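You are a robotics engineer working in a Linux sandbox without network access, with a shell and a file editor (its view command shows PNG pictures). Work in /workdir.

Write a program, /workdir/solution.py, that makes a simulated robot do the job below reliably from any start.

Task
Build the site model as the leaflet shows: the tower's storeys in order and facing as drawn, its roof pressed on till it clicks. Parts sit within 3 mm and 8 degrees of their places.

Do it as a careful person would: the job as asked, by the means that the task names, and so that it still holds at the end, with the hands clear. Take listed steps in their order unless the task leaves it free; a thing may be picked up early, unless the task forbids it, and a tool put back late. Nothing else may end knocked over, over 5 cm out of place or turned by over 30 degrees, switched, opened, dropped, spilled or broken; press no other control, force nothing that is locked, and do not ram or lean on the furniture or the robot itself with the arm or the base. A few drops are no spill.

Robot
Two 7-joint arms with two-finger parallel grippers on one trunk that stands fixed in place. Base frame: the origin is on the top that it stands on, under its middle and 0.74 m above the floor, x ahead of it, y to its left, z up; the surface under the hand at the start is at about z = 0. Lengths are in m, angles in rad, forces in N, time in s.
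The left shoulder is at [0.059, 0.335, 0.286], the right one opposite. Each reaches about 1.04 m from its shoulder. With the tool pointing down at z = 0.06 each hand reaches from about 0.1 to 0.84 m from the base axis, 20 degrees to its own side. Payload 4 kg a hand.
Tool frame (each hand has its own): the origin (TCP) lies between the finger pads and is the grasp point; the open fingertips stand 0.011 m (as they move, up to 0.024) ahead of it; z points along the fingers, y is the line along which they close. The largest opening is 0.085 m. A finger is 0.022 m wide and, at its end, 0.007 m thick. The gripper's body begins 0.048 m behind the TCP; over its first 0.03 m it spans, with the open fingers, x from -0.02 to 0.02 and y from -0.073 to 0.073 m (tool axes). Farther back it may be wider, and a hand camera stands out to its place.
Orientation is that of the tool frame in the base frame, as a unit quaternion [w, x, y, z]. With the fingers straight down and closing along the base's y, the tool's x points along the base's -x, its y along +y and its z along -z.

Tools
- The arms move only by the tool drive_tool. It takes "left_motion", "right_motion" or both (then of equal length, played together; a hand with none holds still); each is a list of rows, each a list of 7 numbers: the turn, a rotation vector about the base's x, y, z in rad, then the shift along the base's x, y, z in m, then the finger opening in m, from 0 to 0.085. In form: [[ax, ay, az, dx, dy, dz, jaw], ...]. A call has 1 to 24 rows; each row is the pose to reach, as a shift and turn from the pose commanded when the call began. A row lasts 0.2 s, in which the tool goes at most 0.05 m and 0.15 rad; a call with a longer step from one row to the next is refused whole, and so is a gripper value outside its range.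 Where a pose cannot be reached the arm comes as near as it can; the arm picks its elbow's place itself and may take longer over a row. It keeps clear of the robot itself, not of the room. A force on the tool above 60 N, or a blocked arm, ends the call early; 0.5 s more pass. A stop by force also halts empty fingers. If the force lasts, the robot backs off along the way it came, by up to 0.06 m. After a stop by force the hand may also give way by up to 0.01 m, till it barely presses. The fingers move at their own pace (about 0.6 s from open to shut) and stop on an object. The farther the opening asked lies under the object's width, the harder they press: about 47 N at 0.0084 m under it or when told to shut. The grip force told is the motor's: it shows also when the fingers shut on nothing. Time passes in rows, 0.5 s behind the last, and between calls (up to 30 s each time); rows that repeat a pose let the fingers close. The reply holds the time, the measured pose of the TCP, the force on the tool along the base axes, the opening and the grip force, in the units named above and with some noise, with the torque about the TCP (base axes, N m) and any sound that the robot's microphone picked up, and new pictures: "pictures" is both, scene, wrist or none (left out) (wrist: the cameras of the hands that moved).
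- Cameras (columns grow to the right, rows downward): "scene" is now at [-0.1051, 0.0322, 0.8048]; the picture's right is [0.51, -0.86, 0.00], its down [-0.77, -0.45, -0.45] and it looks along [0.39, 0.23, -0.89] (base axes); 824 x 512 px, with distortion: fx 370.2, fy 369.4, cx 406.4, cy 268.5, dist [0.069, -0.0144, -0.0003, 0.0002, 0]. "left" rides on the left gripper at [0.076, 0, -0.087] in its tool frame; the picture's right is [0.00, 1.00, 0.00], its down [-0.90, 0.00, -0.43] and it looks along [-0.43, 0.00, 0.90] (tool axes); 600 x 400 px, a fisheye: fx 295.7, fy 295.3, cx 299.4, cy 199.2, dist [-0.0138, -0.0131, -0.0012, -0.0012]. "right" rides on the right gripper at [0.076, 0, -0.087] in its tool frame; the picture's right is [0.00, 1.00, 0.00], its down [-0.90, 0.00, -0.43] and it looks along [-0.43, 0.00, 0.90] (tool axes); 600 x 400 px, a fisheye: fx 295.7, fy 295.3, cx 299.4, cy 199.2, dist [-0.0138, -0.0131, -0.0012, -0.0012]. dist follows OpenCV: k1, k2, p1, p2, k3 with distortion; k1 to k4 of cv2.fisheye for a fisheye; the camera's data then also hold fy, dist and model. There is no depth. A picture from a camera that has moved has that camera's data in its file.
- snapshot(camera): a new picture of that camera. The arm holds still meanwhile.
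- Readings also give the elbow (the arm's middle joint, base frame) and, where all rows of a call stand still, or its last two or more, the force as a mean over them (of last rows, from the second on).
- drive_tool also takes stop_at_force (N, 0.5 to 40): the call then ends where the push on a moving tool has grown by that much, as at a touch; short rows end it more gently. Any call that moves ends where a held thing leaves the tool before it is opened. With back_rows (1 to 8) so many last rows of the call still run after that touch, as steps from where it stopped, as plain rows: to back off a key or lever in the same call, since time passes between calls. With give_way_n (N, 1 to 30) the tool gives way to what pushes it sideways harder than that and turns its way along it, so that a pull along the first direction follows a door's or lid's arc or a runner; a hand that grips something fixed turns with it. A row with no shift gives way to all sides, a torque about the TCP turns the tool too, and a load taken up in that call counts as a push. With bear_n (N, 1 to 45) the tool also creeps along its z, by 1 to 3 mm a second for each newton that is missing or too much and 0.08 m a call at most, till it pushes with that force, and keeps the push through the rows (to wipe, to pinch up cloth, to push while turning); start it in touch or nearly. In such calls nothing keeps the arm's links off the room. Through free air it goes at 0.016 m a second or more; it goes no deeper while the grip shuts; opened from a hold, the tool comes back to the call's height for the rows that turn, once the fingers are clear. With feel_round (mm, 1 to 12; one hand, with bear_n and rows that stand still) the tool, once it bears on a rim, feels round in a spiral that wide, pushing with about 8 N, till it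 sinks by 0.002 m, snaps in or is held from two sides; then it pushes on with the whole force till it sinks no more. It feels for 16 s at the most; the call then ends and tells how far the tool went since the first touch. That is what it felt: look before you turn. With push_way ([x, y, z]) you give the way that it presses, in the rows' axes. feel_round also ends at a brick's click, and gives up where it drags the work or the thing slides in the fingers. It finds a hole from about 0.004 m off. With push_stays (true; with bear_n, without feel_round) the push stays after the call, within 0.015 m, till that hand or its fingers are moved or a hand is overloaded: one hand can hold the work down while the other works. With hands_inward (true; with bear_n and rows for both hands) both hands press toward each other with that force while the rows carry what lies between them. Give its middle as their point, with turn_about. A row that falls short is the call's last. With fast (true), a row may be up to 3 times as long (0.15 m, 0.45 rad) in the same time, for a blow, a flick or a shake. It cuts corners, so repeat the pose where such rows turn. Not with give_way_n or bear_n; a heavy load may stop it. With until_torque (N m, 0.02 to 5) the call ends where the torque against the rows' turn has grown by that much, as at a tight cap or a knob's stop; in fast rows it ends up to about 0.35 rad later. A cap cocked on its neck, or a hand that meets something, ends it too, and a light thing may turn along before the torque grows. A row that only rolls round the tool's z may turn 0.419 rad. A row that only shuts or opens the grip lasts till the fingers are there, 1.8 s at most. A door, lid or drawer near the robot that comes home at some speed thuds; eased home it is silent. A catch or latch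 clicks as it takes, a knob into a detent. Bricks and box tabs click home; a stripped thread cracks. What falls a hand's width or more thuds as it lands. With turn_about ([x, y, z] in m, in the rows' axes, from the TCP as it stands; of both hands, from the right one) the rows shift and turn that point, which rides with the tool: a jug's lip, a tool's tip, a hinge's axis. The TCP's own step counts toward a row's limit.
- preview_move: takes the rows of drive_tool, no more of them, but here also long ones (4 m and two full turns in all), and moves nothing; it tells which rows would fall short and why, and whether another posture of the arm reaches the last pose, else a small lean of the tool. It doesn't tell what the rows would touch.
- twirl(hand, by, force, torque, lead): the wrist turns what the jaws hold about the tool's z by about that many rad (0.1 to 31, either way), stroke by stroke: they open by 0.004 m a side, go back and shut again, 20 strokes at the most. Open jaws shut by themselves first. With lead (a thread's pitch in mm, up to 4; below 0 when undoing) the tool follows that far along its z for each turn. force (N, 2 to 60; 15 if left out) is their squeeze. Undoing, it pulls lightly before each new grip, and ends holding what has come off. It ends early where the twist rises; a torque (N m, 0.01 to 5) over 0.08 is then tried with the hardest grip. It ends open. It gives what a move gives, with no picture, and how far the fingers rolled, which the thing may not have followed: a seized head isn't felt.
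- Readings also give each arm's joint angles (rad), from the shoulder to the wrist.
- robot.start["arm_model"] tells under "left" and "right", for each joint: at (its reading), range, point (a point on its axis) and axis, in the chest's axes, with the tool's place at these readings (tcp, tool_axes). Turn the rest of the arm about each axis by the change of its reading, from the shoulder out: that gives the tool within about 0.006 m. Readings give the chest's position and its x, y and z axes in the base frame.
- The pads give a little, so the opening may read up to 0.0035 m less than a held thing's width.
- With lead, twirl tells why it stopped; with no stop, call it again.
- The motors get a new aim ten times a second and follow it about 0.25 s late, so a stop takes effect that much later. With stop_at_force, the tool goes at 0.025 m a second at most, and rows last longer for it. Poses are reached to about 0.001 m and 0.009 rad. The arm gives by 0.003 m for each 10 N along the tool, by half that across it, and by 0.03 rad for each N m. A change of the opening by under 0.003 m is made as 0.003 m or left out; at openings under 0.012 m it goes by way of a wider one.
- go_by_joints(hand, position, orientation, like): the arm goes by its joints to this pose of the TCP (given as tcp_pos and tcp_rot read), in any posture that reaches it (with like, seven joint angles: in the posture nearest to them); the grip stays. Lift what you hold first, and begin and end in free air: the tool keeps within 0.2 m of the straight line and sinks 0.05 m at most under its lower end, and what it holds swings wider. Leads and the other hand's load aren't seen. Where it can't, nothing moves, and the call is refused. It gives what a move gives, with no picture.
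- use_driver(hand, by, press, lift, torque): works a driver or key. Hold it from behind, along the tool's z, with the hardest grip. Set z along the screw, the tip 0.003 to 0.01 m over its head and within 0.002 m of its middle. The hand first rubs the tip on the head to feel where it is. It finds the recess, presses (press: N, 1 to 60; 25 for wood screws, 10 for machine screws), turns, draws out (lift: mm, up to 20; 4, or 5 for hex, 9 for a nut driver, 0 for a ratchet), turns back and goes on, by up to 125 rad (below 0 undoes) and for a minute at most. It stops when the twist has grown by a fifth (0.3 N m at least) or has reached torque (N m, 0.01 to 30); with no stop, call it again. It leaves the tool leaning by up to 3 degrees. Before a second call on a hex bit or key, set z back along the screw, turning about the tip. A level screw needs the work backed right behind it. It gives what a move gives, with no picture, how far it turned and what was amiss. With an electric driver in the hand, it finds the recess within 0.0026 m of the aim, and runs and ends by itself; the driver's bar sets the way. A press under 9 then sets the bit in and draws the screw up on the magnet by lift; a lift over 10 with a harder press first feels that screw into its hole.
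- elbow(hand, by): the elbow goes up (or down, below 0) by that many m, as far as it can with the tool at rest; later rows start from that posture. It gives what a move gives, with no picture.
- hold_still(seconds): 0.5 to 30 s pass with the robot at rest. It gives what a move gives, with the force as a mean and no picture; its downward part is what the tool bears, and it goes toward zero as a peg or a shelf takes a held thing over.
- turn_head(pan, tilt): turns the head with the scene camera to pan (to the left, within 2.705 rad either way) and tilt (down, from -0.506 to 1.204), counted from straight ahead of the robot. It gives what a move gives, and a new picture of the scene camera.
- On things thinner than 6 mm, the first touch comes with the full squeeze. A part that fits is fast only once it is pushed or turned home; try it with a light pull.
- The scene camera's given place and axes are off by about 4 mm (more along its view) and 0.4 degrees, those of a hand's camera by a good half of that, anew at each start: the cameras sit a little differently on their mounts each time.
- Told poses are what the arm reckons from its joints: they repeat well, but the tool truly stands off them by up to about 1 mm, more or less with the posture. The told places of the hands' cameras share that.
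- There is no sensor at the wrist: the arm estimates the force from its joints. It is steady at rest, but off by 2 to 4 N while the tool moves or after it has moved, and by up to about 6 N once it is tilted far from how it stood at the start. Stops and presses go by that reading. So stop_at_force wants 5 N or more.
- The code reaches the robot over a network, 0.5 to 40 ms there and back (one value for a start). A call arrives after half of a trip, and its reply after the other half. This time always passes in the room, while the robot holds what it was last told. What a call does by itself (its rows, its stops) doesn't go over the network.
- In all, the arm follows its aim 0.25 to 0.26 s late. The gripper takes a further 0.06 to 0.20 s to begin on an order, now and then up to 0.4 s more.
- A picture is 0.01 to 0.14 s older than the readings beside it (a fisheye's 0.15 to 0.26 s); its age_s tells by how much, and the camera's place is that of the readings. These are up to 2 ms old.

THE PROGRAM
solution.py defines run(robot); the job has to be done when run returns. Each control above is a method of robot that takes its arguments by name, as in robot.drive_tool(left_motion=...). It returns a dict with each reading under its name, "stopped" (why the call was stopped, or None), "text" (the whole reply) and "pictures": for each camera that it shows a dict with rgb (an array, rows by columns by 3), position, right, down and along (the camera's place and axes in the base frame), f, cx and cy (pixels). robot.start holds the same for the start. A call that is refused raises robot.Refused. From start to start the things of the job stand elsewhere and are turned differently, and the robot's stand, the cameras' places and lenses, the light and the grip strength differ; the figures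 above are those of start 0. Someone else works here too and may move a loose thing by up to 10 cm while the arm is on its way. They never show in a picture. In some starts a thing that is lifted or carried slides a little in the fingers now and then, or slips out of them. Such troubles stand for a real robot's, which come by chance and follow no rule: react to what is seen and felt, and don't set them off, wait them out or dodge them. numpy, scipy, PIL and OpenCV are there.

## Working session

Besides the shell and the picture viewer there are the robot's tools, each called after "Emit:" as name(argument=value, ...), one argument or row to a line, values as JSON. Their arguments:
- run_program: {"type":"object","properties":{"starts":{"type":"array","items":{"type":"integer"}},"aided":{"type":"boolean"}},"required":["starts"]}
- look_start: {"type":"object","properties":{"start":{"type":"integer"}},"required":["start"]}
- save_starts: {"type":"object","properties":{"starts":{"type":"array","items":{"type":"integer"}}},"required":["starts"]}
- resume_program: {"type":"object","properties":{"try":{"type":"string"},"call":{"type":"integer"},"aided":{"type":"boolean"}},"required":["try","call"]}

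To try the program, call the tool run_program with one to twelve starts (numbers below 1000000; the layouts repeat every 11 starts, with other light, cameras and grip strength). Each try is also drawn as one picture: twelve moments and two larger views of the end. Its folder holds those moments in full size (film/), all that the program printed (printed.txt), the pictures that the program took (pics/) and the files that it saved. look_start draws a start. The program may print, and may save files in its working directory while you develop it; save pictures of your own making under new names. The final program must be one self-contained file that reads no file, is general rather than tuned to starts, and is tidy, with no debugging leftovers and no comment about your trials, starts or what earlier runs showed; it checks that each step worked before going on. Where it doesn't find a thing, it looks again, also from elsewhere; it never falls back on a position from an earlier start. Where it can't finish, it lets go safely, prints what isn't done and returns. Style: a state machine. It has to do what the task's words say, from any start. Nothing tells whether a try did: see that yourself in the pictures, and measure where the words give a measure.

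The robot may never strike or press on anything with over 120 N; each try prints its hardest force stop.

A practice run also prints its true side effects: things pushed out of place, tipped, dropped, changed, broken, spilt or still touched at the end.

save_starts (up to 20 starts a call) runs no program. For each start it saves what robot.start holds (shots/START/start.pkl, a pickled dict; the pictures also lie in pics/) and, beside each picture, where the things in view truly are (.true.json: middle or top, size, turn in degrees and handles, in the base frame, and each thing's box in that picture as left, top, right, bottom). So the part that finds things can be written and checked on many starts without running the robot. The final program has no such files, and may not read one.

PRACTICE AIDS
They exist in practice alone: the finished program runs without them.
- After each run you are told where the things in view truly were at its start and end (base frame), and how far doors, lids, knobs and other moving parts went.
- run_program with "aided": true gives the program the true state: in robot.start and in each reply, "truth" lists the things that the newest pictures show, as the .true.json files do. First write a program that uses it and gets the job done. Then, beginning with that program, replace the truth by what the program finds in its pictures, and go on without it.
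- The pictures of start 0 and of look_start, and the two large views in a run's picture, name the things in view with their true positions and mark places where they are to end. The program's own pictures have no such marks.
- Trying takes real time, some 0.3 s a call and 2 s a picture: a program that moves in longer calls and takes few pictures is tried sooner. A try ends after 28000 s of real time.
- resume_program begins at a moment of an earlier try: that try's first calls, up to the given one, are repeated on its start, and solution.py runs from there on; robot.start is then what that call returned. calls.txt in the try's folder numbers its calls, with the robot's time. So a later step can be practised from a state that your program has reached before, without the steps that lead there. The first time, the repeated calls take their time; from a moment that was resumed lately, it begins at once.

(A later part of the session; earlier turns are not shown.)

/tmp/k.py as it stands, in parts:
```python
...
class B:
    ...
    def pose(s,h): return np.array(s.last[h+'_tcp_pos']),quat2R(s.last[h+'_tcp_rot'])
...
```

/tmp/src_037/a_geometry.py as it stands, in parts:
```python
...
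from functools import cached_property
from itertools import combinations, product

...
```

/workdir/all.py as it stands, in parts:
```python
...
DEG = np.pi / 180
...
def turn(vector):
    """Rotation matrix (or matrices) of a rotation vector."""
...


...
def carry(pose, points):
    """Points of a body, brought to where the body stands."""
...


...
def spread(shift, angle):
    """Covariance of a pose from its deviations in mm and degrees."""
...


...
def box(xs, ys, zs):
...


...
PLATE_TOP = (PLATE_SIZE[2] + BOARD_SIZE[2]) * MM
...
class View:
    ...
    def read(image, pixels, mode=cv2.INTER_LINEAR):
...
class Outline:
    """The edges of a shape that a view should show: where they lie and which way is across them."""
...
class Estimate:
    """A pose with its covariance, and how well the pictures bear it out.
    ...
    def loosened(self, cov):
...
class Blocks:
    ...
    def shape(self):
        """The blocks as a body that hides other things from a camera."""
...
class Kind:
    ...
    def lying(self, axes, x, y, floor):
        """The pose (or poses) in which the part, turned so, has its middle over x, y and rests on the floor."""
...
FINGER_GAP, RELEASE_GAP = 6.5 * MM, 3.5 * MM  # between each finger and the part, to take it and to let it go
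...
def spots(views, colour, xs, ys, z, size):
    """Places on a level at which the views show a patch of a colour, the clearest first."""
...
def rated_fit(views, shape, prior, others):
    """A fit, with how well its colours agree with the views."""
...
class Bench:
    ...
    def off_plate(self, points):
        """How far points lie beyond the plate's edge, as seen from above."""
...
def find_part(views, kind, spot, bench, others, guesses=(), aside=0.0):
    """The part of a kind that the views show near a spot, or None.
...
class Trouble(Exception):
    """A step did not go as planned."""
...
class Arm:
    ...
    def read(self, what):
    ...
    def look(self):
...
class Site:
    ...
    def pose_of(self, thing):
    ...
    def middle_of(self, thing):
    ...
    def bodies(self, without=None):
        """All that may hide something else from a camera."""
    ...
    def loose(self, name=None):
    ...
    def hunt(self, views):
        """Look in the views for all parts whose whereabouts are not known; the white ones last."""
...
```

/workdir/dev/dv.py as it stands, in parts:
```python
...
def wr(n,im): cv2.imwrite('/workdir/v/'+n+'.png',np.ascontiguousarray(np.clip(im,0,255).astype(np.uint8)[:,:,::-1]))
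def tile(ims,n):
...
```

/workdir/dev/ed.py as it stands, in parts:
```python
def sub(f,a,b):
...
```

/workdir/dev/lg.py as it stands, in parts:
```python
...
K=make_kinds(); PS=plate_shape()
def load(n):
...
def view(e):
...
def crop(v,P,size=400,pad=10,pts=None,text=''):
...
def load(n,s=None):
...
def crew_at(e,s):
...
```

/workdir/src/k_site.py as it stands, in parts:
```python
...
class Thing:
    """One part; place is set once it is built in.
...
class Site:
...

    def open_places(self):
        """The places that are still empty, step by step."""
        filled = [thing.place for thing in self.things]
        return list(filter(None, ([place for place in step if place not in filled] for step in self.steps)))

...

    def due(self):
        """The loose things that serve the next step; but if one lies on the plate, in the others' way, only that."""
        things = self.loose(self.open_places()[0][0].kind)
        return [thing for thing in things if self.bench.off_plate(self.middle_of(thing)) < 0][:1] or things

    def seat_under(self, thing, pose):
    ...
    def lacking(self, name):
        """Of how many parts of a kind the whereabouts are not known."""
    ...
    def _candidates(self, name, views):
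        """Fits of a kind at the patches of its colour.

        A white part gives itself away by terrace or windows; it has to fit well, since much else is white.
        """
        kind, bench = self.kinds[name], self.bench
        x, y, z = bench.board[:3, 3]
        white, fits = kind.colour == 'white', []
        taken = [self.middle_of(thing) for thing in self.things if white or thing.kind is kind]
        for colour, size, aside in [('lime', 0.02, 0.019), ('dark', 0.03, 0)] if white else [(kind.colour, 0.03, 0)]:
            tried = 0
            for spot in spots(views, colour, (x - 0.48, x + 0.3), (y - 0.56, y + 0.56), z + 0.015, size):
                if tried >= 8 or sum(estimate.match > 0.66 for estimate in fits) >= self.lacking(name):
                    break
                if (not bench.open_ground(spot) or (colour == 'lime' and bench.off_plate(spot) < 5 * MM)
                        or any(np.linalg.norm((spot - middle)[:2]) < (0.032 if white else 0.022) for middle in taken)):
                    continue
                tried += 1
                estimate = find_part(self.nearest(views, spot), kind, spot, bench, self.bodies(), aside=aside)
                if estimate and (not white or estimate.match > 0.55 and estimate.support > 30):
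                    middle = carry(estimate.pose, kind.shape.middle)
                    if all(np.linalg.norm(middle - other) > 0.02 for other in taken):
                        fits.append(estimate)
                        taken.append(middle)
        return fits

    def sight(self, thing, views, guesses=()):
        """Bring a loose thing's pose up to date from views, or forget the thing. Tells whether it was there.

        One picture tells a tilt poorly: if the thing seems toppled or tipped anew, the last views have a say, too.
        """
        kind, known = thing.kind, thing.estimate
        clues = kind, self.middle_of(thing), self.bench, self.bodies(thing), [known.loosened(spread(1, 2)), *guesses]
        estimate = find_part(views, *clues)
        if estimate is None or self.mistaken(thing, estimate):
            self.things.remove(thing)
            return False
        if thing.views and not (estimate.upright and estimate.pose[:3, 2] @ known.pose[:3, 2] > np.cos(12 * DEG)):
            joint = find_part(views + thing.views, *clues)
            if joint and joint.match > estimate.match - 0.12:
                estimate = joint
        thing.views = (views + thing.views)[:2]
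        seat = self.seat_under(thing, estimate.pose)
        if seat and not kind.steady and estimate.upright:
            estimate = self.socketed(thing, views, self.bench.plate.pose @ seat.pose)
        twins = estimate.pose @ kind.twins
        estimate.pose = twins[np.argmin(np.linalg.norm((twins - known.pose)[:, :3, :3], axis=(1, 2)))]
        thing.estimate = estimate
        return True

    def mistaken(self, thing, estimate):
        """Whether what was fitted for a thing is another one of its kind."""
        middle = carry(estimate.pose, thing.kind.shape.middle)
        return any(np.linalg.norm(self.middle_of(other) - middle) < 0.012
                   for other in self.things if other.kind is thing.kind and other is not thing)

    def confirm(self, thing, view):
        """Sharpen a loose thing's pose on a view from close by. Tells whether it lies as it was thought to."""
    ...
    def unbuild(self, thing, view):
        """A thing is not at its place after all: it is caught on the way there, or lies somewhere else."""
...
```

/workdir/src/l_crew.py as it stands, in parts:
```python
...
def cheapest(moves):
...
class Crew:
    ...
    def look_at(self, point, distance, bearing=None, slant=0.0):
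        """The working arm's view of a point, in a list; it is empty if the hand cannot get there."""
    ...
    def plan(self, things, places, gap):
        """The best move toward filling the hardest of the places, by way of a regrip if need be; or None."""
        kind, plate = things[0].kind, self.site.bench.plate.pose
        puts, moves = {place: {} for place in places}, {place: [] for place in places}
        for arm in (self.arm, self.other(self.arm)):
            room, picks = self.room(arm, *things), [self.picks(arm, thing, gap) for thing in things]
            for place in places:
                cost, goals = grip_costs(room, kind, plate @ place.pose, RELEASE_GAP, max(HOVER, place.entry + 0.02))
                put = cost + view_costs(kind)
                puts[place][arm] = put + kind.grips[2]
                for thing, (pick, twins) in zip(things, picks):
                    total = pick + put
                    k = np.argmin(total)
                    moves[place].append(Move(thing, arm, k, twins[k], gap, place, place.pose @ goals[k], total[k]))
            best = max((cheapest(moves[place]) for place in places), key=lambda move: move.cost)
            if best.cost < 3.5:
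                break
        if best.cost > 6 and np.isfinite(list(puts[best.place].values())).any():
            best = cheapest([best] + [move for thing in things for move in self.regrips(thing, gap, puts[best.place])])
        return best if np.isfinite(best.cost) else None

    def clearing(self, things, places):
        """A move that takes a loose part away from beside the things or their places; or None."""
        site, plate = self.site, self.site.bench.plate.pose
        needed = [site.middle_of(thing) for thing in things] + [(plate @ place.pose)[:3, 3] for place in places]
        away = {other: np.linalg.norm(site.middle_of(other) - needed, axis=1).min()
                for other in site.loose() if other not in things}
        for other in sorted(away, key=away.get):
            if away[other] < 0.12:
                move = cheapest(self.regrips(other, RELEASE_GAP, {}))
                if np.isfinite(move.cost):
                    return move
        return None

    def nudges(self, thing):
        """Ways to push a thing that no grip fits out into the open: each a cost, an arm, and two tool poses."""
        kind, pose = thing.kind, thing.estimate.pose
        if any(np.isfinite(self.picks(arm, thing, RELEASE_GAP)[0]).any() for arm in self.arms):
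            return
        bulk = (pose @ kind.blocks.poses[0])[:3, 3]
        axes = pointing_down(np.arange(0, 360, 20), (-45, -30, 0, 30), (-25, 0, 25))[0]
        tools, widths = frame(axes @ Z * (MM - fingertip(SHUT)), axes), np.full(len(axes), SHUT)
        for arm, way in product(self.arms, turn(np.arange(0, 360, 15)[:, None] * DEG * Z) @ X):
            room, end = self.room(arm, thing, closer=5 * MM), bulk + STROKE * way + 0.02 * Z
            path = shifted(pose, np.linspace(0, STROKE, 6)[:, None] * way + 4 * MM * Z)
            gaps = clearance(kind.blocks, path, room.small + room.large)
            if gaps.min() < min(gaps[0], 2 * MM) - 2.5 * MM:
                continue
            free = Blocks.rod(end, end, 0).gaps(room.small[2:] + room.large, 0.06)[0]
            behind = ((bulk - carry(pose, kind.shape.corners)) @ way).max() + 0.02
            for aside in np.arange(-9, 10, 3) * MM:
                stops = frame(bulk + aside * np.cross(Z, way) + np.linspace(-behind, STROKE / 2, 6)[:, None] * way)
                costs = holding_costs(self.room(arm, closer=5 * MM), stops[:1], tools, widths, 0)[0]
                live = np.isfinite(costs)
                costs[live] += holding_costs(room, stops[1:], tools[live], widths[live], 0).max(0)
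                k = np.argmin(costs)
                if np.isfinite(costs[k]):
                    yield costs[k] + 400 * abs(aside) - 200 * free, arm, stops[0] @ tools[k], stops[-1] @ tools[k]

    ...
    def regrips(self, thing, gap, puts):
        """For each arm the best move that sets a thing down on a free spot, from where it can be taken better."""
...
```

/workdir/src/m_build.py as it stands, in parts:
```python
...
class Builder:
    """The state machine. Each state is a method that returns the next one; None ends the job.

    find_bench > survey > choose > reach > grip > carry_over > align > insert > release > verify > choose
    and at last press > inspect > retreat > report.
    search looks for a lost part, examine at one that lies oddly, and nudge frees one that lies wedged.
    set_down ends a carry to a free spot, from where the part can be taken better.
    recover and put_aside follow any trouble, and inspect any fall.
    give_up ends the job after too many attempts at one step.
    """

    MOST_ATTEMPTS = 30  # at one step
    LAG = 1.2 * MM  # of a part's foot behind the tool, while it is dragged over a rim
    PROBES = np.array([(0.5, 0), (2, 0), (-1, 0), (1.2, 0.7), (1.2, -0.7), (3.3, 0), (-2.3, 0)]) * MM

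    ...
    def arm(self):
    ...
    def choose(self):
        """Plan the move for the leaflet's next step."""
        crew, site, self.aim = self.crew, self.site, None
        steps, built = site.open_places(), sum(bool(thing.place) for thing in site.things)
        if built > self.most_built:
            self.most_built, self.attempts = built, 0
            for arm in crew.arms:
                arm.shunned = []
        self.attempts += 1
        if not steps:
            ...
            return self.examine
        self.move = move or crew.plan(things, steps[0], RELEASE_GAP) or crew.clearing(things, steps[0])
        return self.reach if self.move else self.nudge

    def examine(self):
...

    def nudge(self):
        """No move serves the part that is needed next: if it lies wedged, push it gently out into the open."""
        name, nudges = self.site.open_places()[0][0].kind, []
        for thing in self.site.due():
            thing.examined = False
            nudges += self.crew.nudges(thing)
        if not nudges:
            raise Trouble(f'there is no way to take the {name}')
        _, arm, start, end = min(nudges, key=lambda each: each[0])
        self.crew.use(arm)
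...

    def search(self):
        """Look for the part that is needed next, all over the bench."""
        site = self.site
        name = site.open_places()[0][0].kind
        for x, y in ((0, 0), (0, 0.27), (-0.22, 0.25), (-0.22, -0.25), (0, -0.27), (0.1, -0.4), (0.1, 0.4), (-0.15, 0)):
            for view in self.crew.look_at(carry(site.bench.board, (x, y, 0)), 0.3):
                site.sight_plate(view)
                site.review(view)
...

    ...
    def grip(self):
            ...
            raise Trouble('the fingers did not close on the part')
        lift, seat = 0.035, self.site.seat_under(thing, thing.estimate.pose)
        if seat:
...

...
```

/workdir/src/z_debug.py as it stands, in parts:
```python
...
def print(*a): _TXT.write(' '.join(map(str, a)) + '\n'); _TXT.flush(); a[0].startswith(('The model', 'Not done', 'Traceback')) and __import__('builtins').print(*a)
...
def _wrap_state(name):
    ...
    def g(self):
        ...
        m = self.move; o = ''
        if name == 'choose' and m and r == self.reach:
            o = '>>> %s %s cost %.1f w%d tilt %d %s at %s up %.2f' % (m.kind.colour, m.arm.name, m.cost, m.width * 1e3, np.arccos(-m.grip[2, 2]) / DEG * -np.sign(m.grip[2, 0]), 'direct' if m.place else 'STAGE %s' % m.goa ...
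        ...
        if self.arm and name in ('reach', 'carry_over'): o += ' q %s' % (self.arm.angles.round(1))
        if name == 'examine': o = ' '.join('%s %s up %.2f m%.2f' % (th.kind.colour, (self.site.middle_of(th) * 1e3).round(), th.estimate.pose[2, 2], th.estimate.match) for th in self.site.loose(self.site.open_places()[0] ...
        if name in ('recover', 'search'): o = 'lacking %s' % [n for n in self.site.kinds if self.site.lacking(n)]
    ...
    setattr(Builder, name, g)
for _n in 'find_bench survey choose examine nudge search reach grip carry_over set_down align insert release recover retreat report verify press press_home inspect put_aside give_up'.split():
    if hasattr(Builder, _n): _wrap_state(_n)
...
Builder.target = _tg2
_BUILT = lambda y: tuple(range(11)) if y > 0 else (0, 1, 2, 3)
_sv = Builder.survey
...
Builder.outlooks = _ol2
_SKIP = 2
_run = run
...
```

View /workdir/v/a.png

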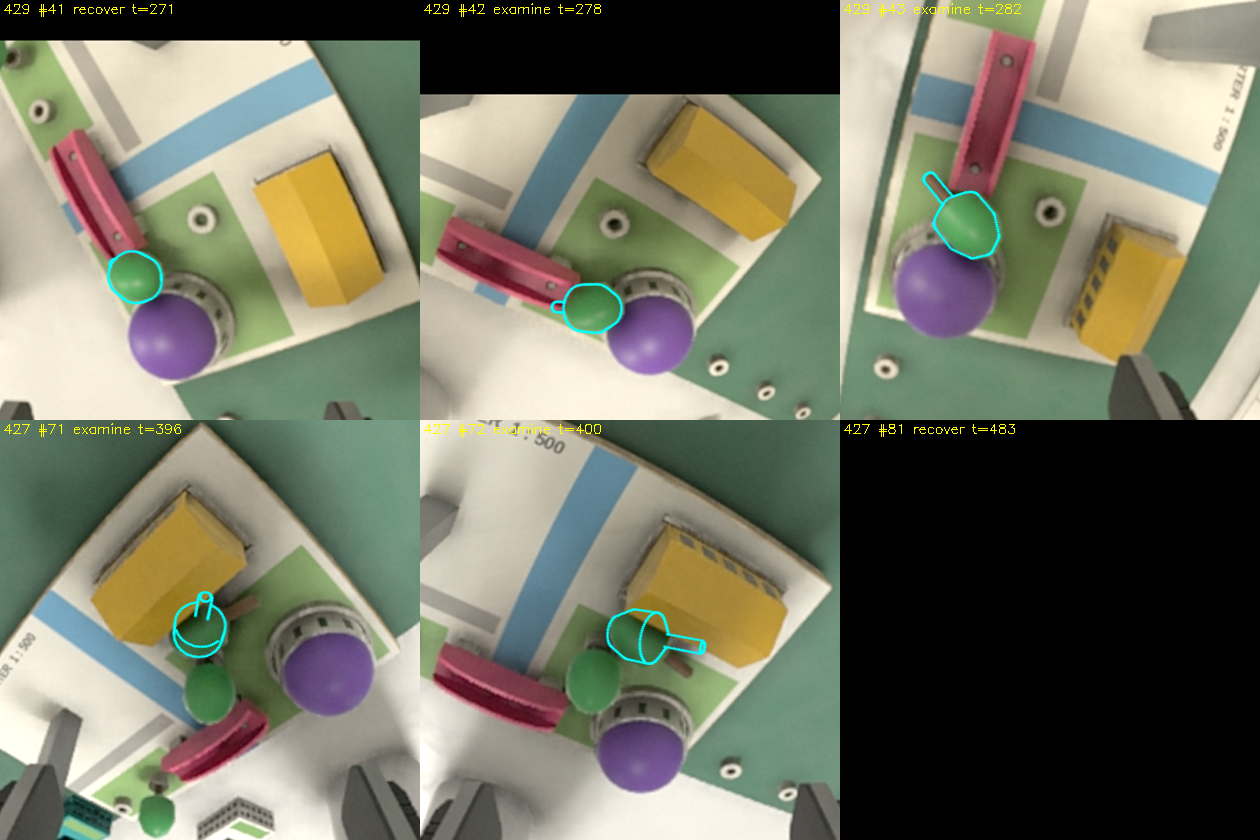

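```bash
cd /workdir && cat > /tmp/a.py <<'E'
exec(open('/workdir/dev/lg.py').read())
L=load(54,427); print([(i,e['state']) for i,e in enumerate(L) if i>=68 and i<90])
kind=K['tree']; ims=[]
C=crew_at(L[71],427); S=C.site
t=[t for t in S.loose('tree')][0]; print(S.middle_of(t))
best=None
V=[view(L[71]),view(L[72])]
for yaw in range(0,360,15):
    p=kind.lying((turn(Z*yaw*DEG)@kind.rests[1])[None],0.298,-0.36,PLATE_TOP)[0]
    f=rated_fit(V,kind.shape,Estimate(p,spread((4,4,3),(7,7,8))),S.bodies(t))
    if best is None or f.match*f.support>best.match*best.support: best=f
print('true-ish',carry(best.pose,kind.shape.middle)*1e3,best.pose[:3,2],best.match,best.support,best.colour)
for i in (40,41,42,43,71,72,82,83):
    e=L[i]; v=view(e); S2=crew_at(e,427).site; S2.things=[t for t in S2.things if t.place or t.name!='tree' or S2.bench.off_plate(S2.middle_of(t))>0]
    f=rated_fit([v],kind.shape,best.loosened(spread(1,2)),S2.bodies())
    S2.hunt([v])
    print(i,e['state'],'from true: m%.2f s%.0f c%.2f'%(f.match,f.support,f.colour),'hunt',[((S2.middle_of(t)*1e3).round(),round(t.estimate.pose[2,2],2),round(t.estimate.match,2)) for t in S2.loose('tree')])
    ims.append(crop(v,np.array([.298,-.36,.04])+box((-.04,.04),(-.04,.04),(0,)),330,pts=Outline(v,kind.shape,best.pose,S2.bodies()[:2]+[(t.kind.shape,S2.pose_of(t)) for t in S2.things if t.place]).points,text=str(i)))
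wr('a',tile(ims,4))
E
python3 /tmp/a.py
```

```text
[(68, 'search'), (69, 'search'), (70, 'search'), (71, 'examine'), (72, 'examine'), (73, 'reach'), (74, 'grip'), (75, 'set_down'), (76, 'verify'), (77, 'reach'), (78, 'grip'), (79, 'set_down'), (80, 'verify'), (81, 'recover'), (82, 'examine'), (83, 'examine'), (84, 'search'), (85, 'search'), (86, 'search'), (87, 'search'), (88, 'search'), (89, 'search')]
[ 0.3  -0.35  0.05]
true-ish [ 298.01 -360.     40.85] [ 0.19  0.98 -0.01] 0.758477618689236 45.529861672289016 0.427757987888194
40 recover from true: m0.91 s30 c0.67 hunt [(array([ 117., -393.,   23.]), np.float64(1.0), 0.0)]
41 inspect from true: m0.85 s18 c0.63 hunt [(array([ 117., -393.,   23.]), np.float64(1.0), 0.0)]
42 inspect from true: m0.84 s18 c0.59 hunt [(array([ 117., -393.,   23.]), np.float64(1.0), 0.0)]
43 inspect from true: m0.73 s21 c0.47 hunt [(array([ 117., -393.,   23.]), np.float64(1.0), 0.0)]
71 examine from true: m0.79 s25 c0.42 hunt []
72 examine from true: m0.75 s22 c0.43 hunt []
82 examine from true: m0.77 s26 c0.61 hunt []
83 examine from true: m0.71 s24 c0.37 hunt []
```

View /workdir/v/a.png

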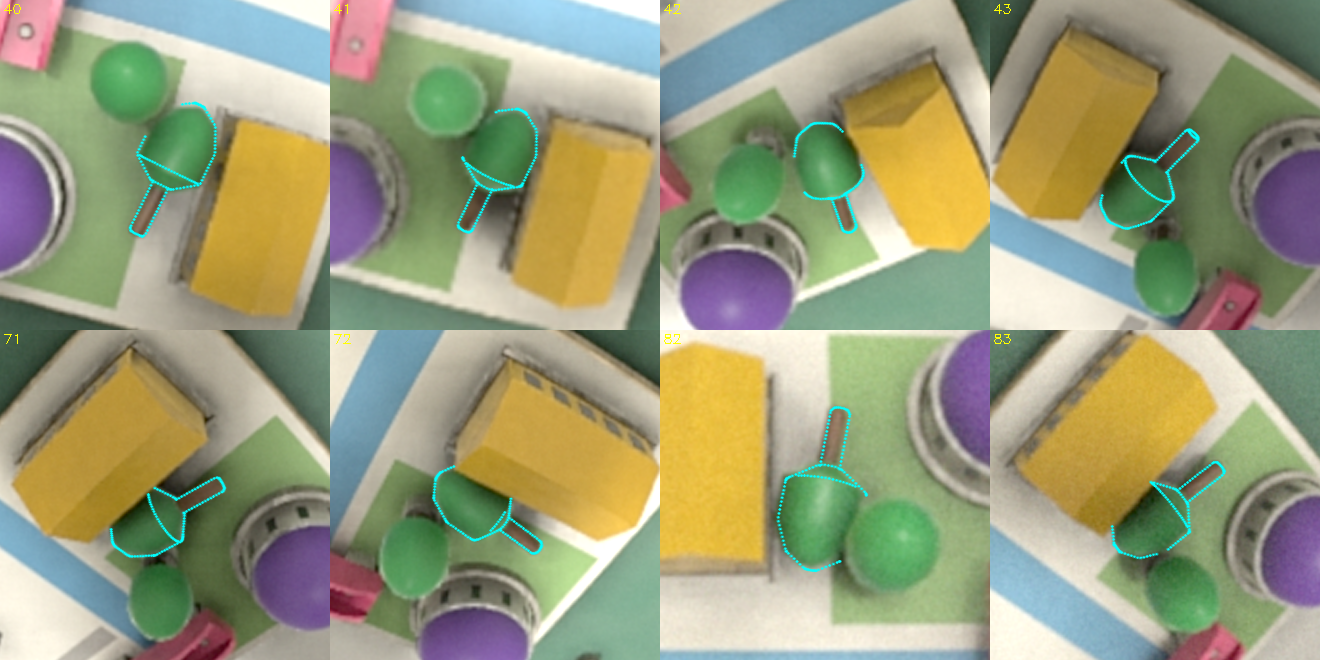

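```bash
cd /workdir && cat src/c_view.py; grep -n "class Shape" -A42 src/b_kit.py | head -90; grep -n "def tree_shape" -A14 src/b_kit.py
```

```text
# ------------------------------------------------------------------ pictures

# Hue in degrees, its leeway, and the least saturation of each paint.
PAINTS = {'orange': (20, 10, 0.45), 'yellow': (43, 10, 0.45), 'lime': (97, 17, 0.2), 'green': (130, 14, 0.38),
          'board': (153, 15, 0.2), 'teal': (183, 14, 0.35), 'river': (205, 10, 0.25), 'blue': (223, 14, 0.35),
          'purple': (263, 20, 0.25), 'pink': (343, 9, 0.4), 'red': (359, 9, 0.4), 'brown': (22, 18, 0.22)}


def ramp(value, low, high):
    return np.clip((value - low) / (high - low), 0, 1)


class View:
    """One picture with its camera; mount is how the camera truly sits, against the pose that it tells."""

    def __init__(self, picture, mount=np.eye(4), hand=None):
        self.lens = picture
        axes = np.array([picture['right'], picture['down'], picture['along']]).T
        self.told = frame(picture['position'], Rotation.from_matrix(axes).as_matrix())
        self.remount(mount)
        self.rgb = np.asarray(picture['rgb'], np.float32)[..., :3] / 255
        self.blockers = [hand] if hand else []
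        self._balance()

    def remount(self, mount):
        self.pose = self.told @ mount
        self.eye = self.pose[:3, 3]
        self.maps = {}

    def _balance(self):
        """Take the colour cast from the bright, nearly grey pixels."""
        pixels = cv2.blur(self.rgb, (3, 3))[::4, ::4].reshape(-1, 3)
        top, least = pixels.max(1), pixels.min(1)
        grey = (least > 0.7 * top) & (top > 0.5 * np.percentile(top, 97)) & (top < 0.97)
        white = np.median(pixels[grey], axis=0) if grey.sum() > 100 else np.full(3, 0.7)
        self.white = float(white.mean())
        smooth = cv2.GaussianBlur(self.rgb * (self.white / white).astype(np.float32), (0, 0), 0.9)
        self.hue, self.saturation, self.value = cv2.split(cv2.cvtColor(smooth, cv2.COLOR_RGB2HSV))
        self.light = smooth.mean(2) / self.white

    def project(self, points, widest=1.0):
        """The pixels at which points appear; far outside the picture for those that the lens does not take in."""
        local = (np.asarray(points) - self.eye) @ self.pose[:3, :3]
        k = self.lens['dist']
        if self.lens['model'] == 'fisheye':
            off = np.hypot(local[..., 0], local[..., 1]) + 1e-12
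            angle = np.arctan2(off, local[..., 2])
            scale = angle * np.polyval([k[3], k[2], k[1], k[0], 1], angle ** 2) / off
            x, y, seen = local[..., 0] * scale, local[..., 1] * scale, angle < widest
        else:
            depth = np.maximum(local[..., 2], 1e-6)
            x, y = local[..., 0] / depth, local[..., 1] / depth
            r2 = np.minimum(x * x + y * y, 4)
            scale = np.polyval([k[4], k[1], k[0], 1], r2)
            x, y, seen = (x * scale + 2 * k[2] * x * y + k[3] * (r2 + 2 * x * x),
                          y * scale + 2 * k[3] * x * y + k[2] * (r2 + 2 * y * y), r2 < 2.5)
        pixels = np.stack([self.lens['f'] * x + self.lens['cx'], self.lens['fy'] * y + self.lens['cy']], -1)
        return np.where(seen[..., None], pixels, -1e4).astype(np.float32)

    def inside(self, pixels, border=3):
        rows, columns = self.hue.shape
        return ((pixels > border) & (pixels < (columns - 1 - border, rows - 1 - border))).all(-1)

    @staticmethod
    def read(image, pixels, mode=cv2.INTER_LINEAR):
        flat = np.ascontiguousarray(pixels, np.float32).reshape(-1, 2)
        sheet = np.resize(flat, (len(flat) // 512 + 1, 512, 2))
        values = cv2.remap(image, sheet, None, mode).reshape(-1, *image.shape[2:])
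        return values[:len(flat)].reshape(pixels.shape[:-1] + image.shape[2:])

    def paint(self, colour):
        """For each pixel, from 0 to 1, how much it looks like that colour."""
        if colour not in self.maps:
            if colour in PAINTS:
                hue, leeway, least = PAINTS[colour]
                off = np.abs((self.hue - hue + 180) % 360 - 180)
                image = (ramp(off, 1.4 * leeway, 0.7 * leeway) * ramp(self.saturation, 0.7 * least, 1.1 * least)
                         * ramp(self.value, 0.04, 0.1))
            elif colour == 'white':
                image = ramp(self.saturation, 0.35, 0.2) * ramp(self.light, 0.25, 0.45)
            elif colour == 'grey':
                image = ramp(self.saturation, 0.3, 0.15) * ramp(self.light, 1.0, 0.8)
            else:
                image = ramp(self.light / (cv2.blur(self.light, (21, 21)) + 0.02), 0.85, 0.6)
            self.maps[colour] = image.astype(np.float32)
        return self.maps[colour]

    def free(self):
        """1 where the picture shows the room, 0 where it shows the hand."""
        if 'free' not in self.maps:
            mask = np.ones(self.hue.shape, np.float32)
            for shape, pose in self.blockers:
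                for hull in shape.hulls:
                    pixels = self.project(carry(pose, hull.points[hull.vertices]), widest=1.6)
                    pixels = pixels[pixels[:, 0] > -5e3]
                    if len(pixels) > 2:
                        cv2.fillConvexPoly(mask, cv2.convexHull(pixels.astype(np.int32)), 0)
            self.maps['free'] = cv2.erode(mask, np.ones((5, 5)))
        return self.maps['free']

    def evidence(self, colour):
        """For each pixel, how much it speaks for (above 0) or against a surface of that colour lying there."""
        if (colour, 'evidence') not in self.maps:
            gain, doubt = {'white': (0.75, 0.6), 'grey': (0.5, 0.4), 'dark': (1.4, 0.3), 'hole': (1.2, 0.2),
                           'brown': (1.2, 0.3), 'lime': (3, 1)}.get(colour, (2, 1))
            self.maps[colour, 'evidence'] = (gain * self.paint(colour) - doubt) * self.free()
        return self.maps[colour, 'evidence']

    def blocked(self, points, others=()):
        """Which points lie behind the hand or behind the other bodies, given as (shape, pose)."""
        hidden = np.zeros(len(points), bool)
        for shape, pose in [*self.blockers, *others]:
            back = inverse(pose)
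            eye, local = carry(back, self.eye), carry(back, points)
            near = np.linalg.norm(np.cross(unit(local - eye), shape.middle - eye), axis=1) < shape.radius
            if near.any():
                hidden[near] |= shape.hides(eye, local[near])
        return hidden
5:class Shape:
6-    """A body for the eye: convex solids with flat marks, each given as (colour, points in mm).
7-
8-    The outline of a mark runs anticlockwise as seen from outside.
9-    """
10-
11-    SMOOTH, CREASE, MARK = range(3)
12-
13-    def __init__(self, solids, marks=(), pitch=2.0):
14-        self.hulls = [ConvexHull(points * MM) for _, points in solids]
15-        self.planes = [np.unique(hull.equations.round(7), axis=0) for hull in self.hulls]
16-        self.corners = np.vstack([hull.points[hull.vertices] for hull in self.hulls])
17-        self.low, self.high = self.corners.min(0), self.corners.max(0)
18-        self.middle = (self.low + self.high) / 2
19-        self.radius = np.linalg.norm(self.corners - self.middle, axis=1).max()
20-        marks = [(colour, np.asarray(outline, float) * MM) for colour, outline in marks]
21-        edges, skin = [], []
22-        for (colour, _), hull in zip(solids, self.hulls):
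23-            alike = [planes for (other, _), planes in zip(solids, self.planes) if other == colour]
24-            edges += self._solid_edges(colour, hull, alike, pitch * MM)
25-            skin += self._solid_skin(colour, hull, marks, 2 * pitch * MM)
26-        for colour, outline in marks:
27-            edges += self._mark_edges(colour, outline, pitch * MM)
28-        (self.edge_at, self.edge_way, self.edge_faces, self.edge_out, self.edge_length,
29-         self.edge_kind, self.edge_colour) = map(np.array, zip(*edges))
30-        at, normal, colour = map(np.array, zip(*skin))
31-        bare = ~self._within(self.planes, at + 0.2 * MM * normal)
32-        self.skin_at, self.skin_normal, self.skin_colour = at[bare], normal[bare], colour[bare]
33-
34-    @staticmethod
35-    def _within(solids, points):
36-        return np.any([(points @ planes[:, :3].T + planes[:, 3]).max(1) < 0 for planes in solids], 0)
37-
38-    def _solid_edges(self, colour, hull, alike, pitch):
39-        """Points on the solid's edges, save where it lies flush against a solid of the same colour."""
40-        normals = hull.equations[:, :3]
41-        for face, (corners, neighbours) in enumerate(zip(hull.simplices, hull.neighbors)):
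42-            for k, other in enumerate(neighbours):
43-                bend = normals[face] @ normals[other]
44-                if other < face or bend > 0.99999:
45-                    continue
46-                start, end = hull.points[np.delete(corners, k)]
47-                points = along(start, end, pitch)
138:def tree_shape():
139-    trunk = [(2.3, 0), (2.85, 0.8), (2.85, 18.4)]
140-    crown = [(4, 18.4), (11.75, 24.1), (11.75, 35.6), (7.8, 44.1), (1.8, 48)]
141-    return Shape([('brown', lathe(trunk, sides=24)), ('green', lathe(crown, sides=24))], pitch=1.2)
142-
143-
144-ROOF_TOP = 15
145-
146-
147-def roof_shape():
148-    return Shape([('red', box((-17, 17), (-15, 15), (0, ROOF_TOP))),
149-                  ('white', lathe([(1.8, ROOF_TOP), (1, 34)], sides=12))], pitch=1.5)
150-
151-
152-# Places on the plate, in mm from the middle of its top; x runs along the river.
```

```bash
cd /workdir && head -22 src/a_geometry.py && cat > /tmp/e.py <<'E'
exec(open('dev/ed.py').read())
sub('a_geometry.py','from itertools import','from copy import copy\nfrom itertools import')
sub('c_view.py','''    def _balance(self):''','''    def without(self, bodies):
        """The same picture, with these bodies blanked out like the hand."""
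        if not bodies:
            return self
        view = copy(self)
        view.blockers, view.maps = self.blockers + bodies, {}
        return view

    def _balance(self):''')
sub('k_site.py','''    def open_places(self):''','''    def blanked(self, views, kind, sought=None):
        """The views without the known things of a kind, lest one be taken for the one that is sought."""
        alike = [(kind.shape, self.pose_of(thing)) for thing in self.things if thing.kind is kind and thing is not sought]
        return [view.without(alike) for view in views]

    def open_places(self):''')
sub('k_site.py','''        white, fits = kind.colour == 'white', []
''','''        white, fits, views = kind.colour == 'white', [], self.blanked(views, kind)
''')
sub('k_site.py','''        estimate = find_part(views, *clues)
        if estimate is None or self.mistaken(thing, estimate):
''','''        estimate = find_part(self.blanked(views, kind, thing), *clues)
        if estimate is None:
''')
sub('k_site.py','''find_part(views + thing.views, *clues)''','''find_part(self.blanked(views + thing.views, kind, thing), *clues)''')
sub('k_site.py','''    def mistaken(self, thing, estimate):
        """Whether what was fitted for a thing is another one of its kind."""
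        middle = carry(estimate.pose, thing.kind.shape.middle)
        return any(np.linalg.norm(self.middle_of(other) - middle) < 0.012
                   for other in self.things if other.kind is thing.kind and other is not thing)

''','')
E
python3 /tmp/e.py; sh dev/mk.sh; cat > /tmp/a.py <<'E'
exec(open('/workdir/dev/lg.py').read())
L=load(54,427)
show=lambda S:[((S.middle_of(t)*1e3).round().tolist(),round(float(t.estimate.pose[2,2]),2),round(float(t.estimate.match),2)) for t in S.loose('tree') if S.bench.off_plate(S.middle_of(t))<0]
for i in (40,41,42,43,63,64,65,66,67,68,69,70,71,72,81,82,83):
    e=L[i]; v=view(e); S2=crew_at(e,427).site; S2.things=[t for t in S2.things if t.place or t.name!='tree' or S2.bench.off_plate(S2.middle_of(t))>0]
    c=time.process_time(); S2.hunt([v])
    print(i,e['state'],show(S2),S2.lacking('tree'),'%.1f'%(time.process_time()-c))
S=crew_at(L[71],427).site; t=S.loose('tree')[0]; S.sight(t,[view(L[71]),view(L[72])]); print('sight',show(S))
L=load(49,415)
for i in (42,43,44,45):
    C=crew_at(L[i],415); S=C.site; v=view(L[i])
    for t in [t for t in S.things if t.place and t.name=='tree']:
        S.unbuild(t,v); print(i,show(S), S.lacking('tree'))
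E
python3 /tmp/a.py
```

```text
"""Build the site model as its leaflet shows: hall, dome, bridge, trees, the tower's five storeys, and the roof.

The parts and the plate are found by fitting their shapes to the pictures of the hands' cameras. For each part a grip
is chosen that serves both where it lies and at its place; failing that, it is set down on the way and taken anew.
It is aimed over its seat by pictures that show both, lowered by touch, and looked at once more after it is let go.
The job itself is the state machine Builder, at the end of the file. Lengths are in m unless mm are named.
"""

from functools import cached_property
from itertools import combinations, product

import cv2
import numpy as np
from scipy.optimize import least_squares
from scipy.spatial import ConvexHull
from scipy.spatial.transform import Rotation

MM = 1e-3
DEG = np.pi / 180
X, Y, Z = np.eye(3)


2471 solution.py
40 recover [([298.0, -361.0, 41.0], 0.0, 0.91)] 0 0.4
41 inspect [] 1 0.1
42 inspect [([298.0, -359.0, 42.0], 0.01, 0.84)] 0 0.4
43 inspect [] 1 0.3
63 search [([300.0, -346.0, 55.0], 1.0, 0.68)] 0 0.1
64 search [] 1 0.3
65 search [] 1 0.1
66 search [] 1 0.0
67 search [] 1 0.0
68 search [] 1 0.0
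69 search [] 1 0.4
70 search [([297.0, -359.0, 43.0], 0.05, 0.89)] 0 0.4
71 examine [] 1 0.1
72 examine [] 1 0.1
81 recover [] 1 0.0
82 examine [([299.0, -360.0, 41.0], -0.01, 0.76)] 0 0.4
83 examine [] 1 0.0
sight [([304.0, -357.0, 44.0], -0.5, 0.45)]
42 [([272.0, -306.0, 41.0], 0.02, 0.0)] 1
43 [([272.0, -306.0, 41.0], 0.02, 0.0)] 1
44 [([273.0, -306.0, 42.0], 0.02, 0.0)] 1
45 [([273.0, -306.0, 42.0], 0.02, 0.0)] 1
```

```bash
cd /workdir && cat > /tmp/a.py <<'E'
exec(open('/workdir/dev/lg.py').read())
L=load(54,427); kind=K['tree']
for i in (41,43,63,64,71,72,83):
    e=L[i]; v=view(e); S=crew_at(e,427).site; S.things=[t for t in S.things if t.place or t.name!='tree' or S.bench.off_plate(S.middle_of(t))>0]
    V=S.blanked([v],kind); x,y,z=S.bench.board[:3,3]
    sp=spots(V,'green',(x-.48,x+.3),(y-.56,y+.56),z+.015,.03)
    sp=[p for p in sp if np.linalg.norm(p[:2]-(.298,-.36))<.05]
    print(i,[(p*1e3).round().tolist() for p in sp], 'eye',(v.eye*1e3).round())
    for p in sp[:2]:
        f=find_part(V,kind,p,S.bench,S.bodies())
        print('    ',f and ((carry(f.pose,kind.shape.middle)*1e3).round(),f.pose[2,2].round(2),round(f.match,2),round(f.colour,2),round(f.support)))
E
python3 /tmp/a.py
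```

```text
41 [[303.0, -356.0, 23.0]] eye [ 282. -283.  347.]
     (array([ 298., -346.,   55.]), np.float64(1.0), np.float64(0.82), np.float64(0.68), 10)
43 [[295.0, -344.0, 23.0]] eye [ 344. -454.  254.]
     None
63 [[299.0, -356.0, 23.0]] eye [ 320. -284.  307.]
     (array([ 300., -346.,   55.]), np.float64(1.0), np.float64(0.68), np.float64(0.7), 10)
64 [] eye [316. -15. 308.]
71 [[287.0, -344.0, 23.0]] eye [ 377. -433.  216.]
     (array([ 298., -360.,   41.]), np.float64(-0.08), np.float64(0.76), np.float64(0.41), 24)
72 [[287.0, -356.0, 23.0]] eye [ 396. -301.  216.]
     (array([ 289., -347.,   40.]), np.float64(0.13), np.float64(0.54), np.float64(0.46), 9)
83 [[287.0, -352.0, 23.0]] eye [ 390. -352.  224.]
     None
```

```bash
cd /workdir && cat > /tmp/e.py <<'E'
exec(open('dev/ed.py').read())
sub('k_site.py','''    def due(self):
        """The loose things that serve the next step; but if one lies on the plate, in the others' way, only that."""
        things = self.loose(self.open_places()[0][0].kind)
        return [thing for thing in things if self.bench.off_plate(self.middle_of(thing)) < 0][:1] or things
''','''    def exposed(self):
        """The built-in things that the tower's core does not hold."""
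        return [thing for thing in self.things if thing.place and 'storey' not in thing.place.kind]

    def on_plate(self, thing):
        return self.bench.off_plate(self.middle_of(thing)) < 0

    def due(self):
        """The loose things that serve the next step; but if any loose thing is in the way on the plate, only that."""
        things = self.loose(self.open_places()[0][0].kind)
        return list(filter(self.on_plate, things + self.loose()))[:1] or things
''')
sub('l_crew.py','''        """The best move toward filling the hardest of the places, by way of a regrip if need be; or None."""
        kind, plate = things[0].kind, self.site.bench.plate.pose
''','''        """The best move toward filling the hardest of the places, by way of a regrip if need be; or None.

        A thing that is not meant for these places is only to be taken out of the way.
        """
        kind, plate = things[0].kind, self.site.bench.plate.pose
        if kind is not self.site.kinds[places[0].kind]:
            return self.removal(things[0], gap)
''')
s=open('src/l_crew.py').read()
a=s.index('    def clearing(self'); b=s.index('    def nudges(self')
s=s[:a]+'''    def removal(self, thing, gap):
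        """The best move that takes a thing to a free spot; or None."""
        move = cheapest(self.regrips(thing, gap, {}))
        return move if np.isfinite(move.cost) else None

    def clearing(self, things, places):
        """A move that takes a part away from beside the things or their places; or None.

        A built-in part is taken out only for a thing that lies beside it on the plate.
        """
        site, others = self.site, [other for other in self.site.loose() if other not in things]
        needed = [site.middle_of(thing) for thing in things]
        if site.on_plate(things[0]):
            others += site.exposed()
        else:
            needed += [(site.bench.plate.pose @ place.pose)[:3, 3] for place in places]
        away = {other: np.linalg.norm(site.middle_of(other) - needed, axis=1).min() for other in others}
        near = [other for other in sorted(away, key=away.get) if away[other] < (0.07 if other.place else 0.12)]
        return next(filter(None, (self.removal(other, RELEASE_GAP) for other in near)), None)

'''+s[b:]
open('src/l_crew.py','w').write(s)
sub('m_build.py','''        self.move = move or crew.plan(things, steps[0], RELEASE_GAP) or crew.clearing(things, steps[0])
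        return self.reach if self.move else self.nudge
''','''        self.move = move or crew.plan(things, steps[0], RELEASE_GAP)
        return self.reach if self.move else self.make_room
''')
sub('m_build.py','''    def nudge(self):
        """No move serves the part that is needed next: if it lies wedged, push it gently out into the open."""
        name, nudges = self.site.open_places()[0][0].kind, []
        for thing in self.site.due():
            thing.examined = False
            nudges += self.crew.nudges(thing)
        if not nudges:
            raise Trouble(f'there is no way to take the {name}')
''','''    def make_room(self):
        """No move serves the part that is needed next: take a neighbour out of the way."""
        things = self.site.due()
        for thing in things:
            thing.examined = False
        self.move = self.crew.clearing(things, self.site.open_places()[0])
        return self.reach if self.move else self.nudge

    def nudge(self):
        """No neighbour can make room for the part: if it lies wedged, push it gently out into the open."""
        things = self.site.due()
        name, nudges = f'{things[0].kind.colour} part', [each for thing in things for each in self.crew.nudges(thing)]
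        if not nudges:
            raise Trouble(f'there is no way to take the {name}')
''')
sub('m_build.py','''        lift, seat = 0.035,''','''        thing.place = None
        lift, seat = 0.035,''')
sub('m_build.py','''        site = self.site
        exposed = [thing for thing in site.things if thing.place and 'storey' not in thing.place.kind]
        views = exposed and (self.crew.look_at(site.bench.plate.pose[:3, 3], 0.32) or [self.arm.look()])
        for thing in exposed:
''','''        exposed = self.site.exposed()
        views = exposed and (self.crew.look_at(self.site.bench.plate.pose[:3, 3], 0.32) or [self.arm.look()])
        for thing in exposed:
''')
sub('m_build.py','''    search looks for a lost part, examine at one that lies oddly, and nudge frees one that lies wedged.
''','''    search looks for a lost part, examine at one that lies oddly; make_room and nudge free one that lies wedged.
''')
sub('z_debug.py',"choose examine nudge","choose examine make_room nudge")
sub('z_debug.py',"if name == 'choose' and m and r == self.reach:","if name in ('choose', 'make_room') and m and r == self.reach:")
sub('z_debug.py',"for th in self.site.loose(self.site.open_places()[0][0].kind))","for th in self.site.due())")
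sub('z_debug.py',"_SKIP = 2","_SKIP = 0")
sub('z_debug.py',"tuple(range(11)) if y > 0 else (0, 1, 2, 3)","(0, 1, 2) if y > 0 else (0, 1, 2, 3)")
E
python3 /tmp/e.py; sh dev/mk.sh; python3 dev/lint.py; cat > /tmp/a.py <<'E'
exec(open('/workdir/dev/lg.py').read())
# can each exposed part be taken out and put back with the others in place?
L=load(54,427)
for s,n in ((427,54),(429,54),(428,54),(422,54)):
    L=load(n,s); e=L[-1]
    for tower in (False,True):
        C=crew_at(e,s); S=C.site; S.things=[]
        places=[p for st in S.steps for p in st][:11 if tower else 6]
        for p in places:
            t=Thing(K[p.kind],Estimate(S.bench.plate.pose@p.pose,spread(1,1))); t.place=p; S.things.append(t)
        out=[]
        for t in S.exposed():
            m=C.removal(t,RELEASE_GAP); p=t.place; r='-'
            if m:
                keep=t.estimate; t.place=None; t.estimate=Estimate(m.goal,spread(1,1))
                b=C.plan([t],[p],FINGER_GAP); r='%.0f/%s'%(m.cost,'%.1f%s'%(b.cost,'' if b.place else 'S') if b else 'NONE'); t.place=p; t.estimate=keep
            out.append(p.kind+' '+r)
        print(s,tower,out,flush=True)
E
timeout 560 python3 /tmp/a.py; grep -E " (23[0-9]|24[0-2])\.[0-9] s" runs/054_start427/calls.txt | tr '\n' ';'; echo; grep -E " (20[5-9]|21[0-3])\.[0-9] s" runs/054_start429/calls.txt | tr '\n' ';'
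```

```text
2496 solution.py
never read: ['_']
no docstring: ['bridge_shape', 'plate_shape', 'storey', 'passable']
k_site.py 41 122 alike = [(kind.shape, self.pose_of(thing)) for thing in self
427 False ['hall 34/2.2', 'dome 35/3.3', 'bridge 36/4.1', 'tree 32/1.0', 'tree 33/1.5', 'tree 32/0.9']
427 True ['hall 34/2.2', 'dome 35/3.4', 'bridge 36/4.4', 'tree 33/1.4', 'tree 34/2.8', 'tree 33/1.1']
429 False ['hall 33/1.7', 'dome 33/1.7', 'bridge 35/2.9', 'tree 32/0.9', 'tree 32/0.8', 'tree 32/1.3']
429 True ['hall 33/1.7', 'dome 33/1.7', 'bridge 35/3.0', 'tree 32/1.2', 'tree 33/3.3', 'tree 34/2.6']
428 False ['hall 35/3.5', 'dome 34/2.9', 'bridge 39/7.2', 'tree 33/1.5', 'tree 33/1.8', 'tree 32/0.7']
428 True ['hall 35/3.5', 'dome 34/3.0', 'bridge -', 'tree 33/1.9', 'tree 36/4.5', 'tree 32/0.8']
422 False ['hall 33/1.7', 'dome 33/1.7', 'bridge 34/2.9', 'tree 32/0.8', 'tree 32/0.6', 'tree 32/0.6']
422 True ['hall 33/1.7', 'dome 33/1.7', 'bridge 35/3.0', 'tree 32/1.1', 'tree 32/1.3', 'tree 32/1.1']
133 231.5 s elbow;134 235.1 s drive_tool;135 236.6 s drive_tool;136 237.7 s drive_tool;137 239.4 s drive_tool;138 242.2 s drive_tool;
123 206.4 s drive_tool;124 207.7 s drive_tool;125 209.4 s drive_tool;126 211.8 s drive_tool;127 211.8 s snapshot;
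```

```bash
cd /workdir && cat > /tmp/e.py <<'E'
exec(open('dev/ed.py').read())
sub('k_site.py','''        alike = [(kind.shape, self.pose_of(thing)) for thing in self.things if thing.kind is kind and thing is not sought]
        return [view.without(alike) for view in views]
''','''        alike = [body for body in self.bodies(sought) if body[0] is kind.shape]
        return [view.without(alike) for view in views]
''')
E
python3 /tmp/e.py; sh dev/mk.sh; python3 dev/lint.py; grep -n "def make_kinds" -A26 src/f_parts.py | cut -c1-140
```

```text
2496 solution.py
never read: ['_']
no docstring: ['bridge_shape', 'plate_shape', 'storey', 'passable']
55:def make_kinds():
56-    """The kit's kinds of parts, by name."""
57-    def storey(colour, width=42, hole=-11.05, terrace=True):
58-        return Kind(colour, storey_shape(colour, width, hole, terrace),
59-                    Blocks.of((-29, 29), (-width / 2, width / 2), (0, 22)),
60-                    [(Y, 0, width, 28, 1, 21), (X, 0, 58, width / 2 - 1, 1, 21),
61-                     (Z, 11, 22, 28, 1 - width / 2, width / 2 - 1)],
62-                    1 if terrace else 2, [X, -X, Y, -Y, -Z])
63-
64-    return {
65-        'hall': Kind('yellow', hall_shape(),
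66-                     Blocks.of((-29, 29), (-18, 18), (0, 23)) + Blocks.of((-29, 29), (-14, 14), (9, 37), 8),
67-                     [(Y, 0, 36, 28, 1, 22), (X, 0, 58, 14, 1, 26)], 2, [X, Y, (0, 14, -18)]),
68-        'dome': Kind('purple', dome_shape(),
69-                     Blocks.of((-25, 25), (-25, 25), (-9, 41), 25) + Blocks.of((-19, 19), (-19, 19), (0, 20)),
70-                     [(Y, 0, 50, 0, 1, 20)], 12, [X, (1, 0, -1), -Z]),
71-        'bridge': Kind('pink', bridge_shape(), Blocks.of((-35, 35), (-9, 9), (0, 17)),
72-                       [(Y, 0, 18, 24, 1, 15), (X, 0, 70, 8, 0, 9)], 2, [Y, -Z]),
73-        'tree': Kind('green', tree_shape(),
74-                     Blocks.of((-12, 12), (-12, 12), (17, 48), 11) + Blocks.of((-3, 3), (-3, 3), (0, 20), 1),
75-                     [(Y, 0, 24, 0, 24, 35), (Y, 0, 6, 0, 1, 8)], 24,
76-                     [(1, 0, rise) for rise in (0, 0.37, -0.45, -0.85, -1.5)], least_view=48, steady=False),
77-        'orange storey': storey('orange', 58, 0, False), 'white storey': storey('white'),
78-        'teal storey': storey('teal'), 'blue storey': storey('blue'),
79-        'roof': Kind('red', roof_shape(),
80-                     Blocks.of((-17, 17), (-15, 15), (0, 15)) + Blocks.of((-2, 2), (-2, 2), (15, 34)),
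81-                     [(Y, 0, 30, 16, 1, 14), (X, 0, 34, 14, 1, 14)], 2, [X, Y, (19, 0, -16), (0, 19, -14)])}
```

Emit:
resume_program(
  try="054_start429",
  call=126,
)

```text
start 429: the program ran to its end; ended at 802 s after 341 calls; force stops 0; side effects: none; picture: runs/055_start429/film.png
truly, at the start (base frame, m): orange storey block middle [0.454, 0.495, 0.018], turned -25.0 degrees; white storey block middle [0.038, 0.484, 0.011], turned 36.0 degrees; teal storey block middle [0.14, 0.466, 0.011], turned -33.0 degrees; white storey block middle [0.292, 0.484, 0.019], turned 8.0 degrees; blue storey block middle [0.358, 0.645, 0.017], turned -61.0 degrees; market hall middle [0.419, 0.177, 0.027], turned 14.0 degrees; planetarium dome middle [0.181, -0.014, 0.026], turned -174.0 degrees; foot bridge middle [0.414, 0.329, 0.017], turned -85.0 degrees; model tree middle [0.218, 0.095, 0.032], turned -82.0 degrees; model tree middle [0.111, 0.169, 0.024], turned 159.0 degrees; model tree middle [0.158, 0.088, 0.024], turned 121.0 degrees; tower roof middle [0.229, 0.621, 0.025], turned 172.0 degrees; control board leaflet middle [0.622, 0.525, 0.133], turned -90.0 degrees; site model leaflet middle [0.602, 0.044, 0.133], turned -88.0 degrees; drop off tray middle [0.508, 0.92, 0.03], turned -90.0 degrees; site plate middle [0.286, 0.3, 0.077], turned -90.0 degrees
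truly, at the end (base frame, m): orange storey block middle [0.308, 0.357, 0.04], turned -90.0 degrees; white storey block middle [0.308, 0.346, 0.106], turned -90.0 degrees; teal storey block middle [0.308, 0.368, 0.084], turned 90.0 degrees; white storey block middle [0.308, 0.346, 0.062], turned -90.0 degrees; blue storey block middle [0.308, 0.368, 0.128], turned 90.0 degrees; market hall middle [0.332, 0.234, 0.048], turned -90.0 degrees; planetarium dome middle [0.244, 0.215, 0.05], turned 120.0 degrees; foot bridge middle [0.241, 0.296, 0.048], turned -90.0 degrees; model tree middle [0.23, 0.357, 0.053], turned 148.0 degrees; model tree middle [0.281, 0.26, 0.053], turned -32.0 degrees; model tree middle [0.23, 0.4, 0.053], turned -27.0 degrees; tower roof middle [0.308, 0.357, 0.157], turned 90.0 degrees
The model is built.
```

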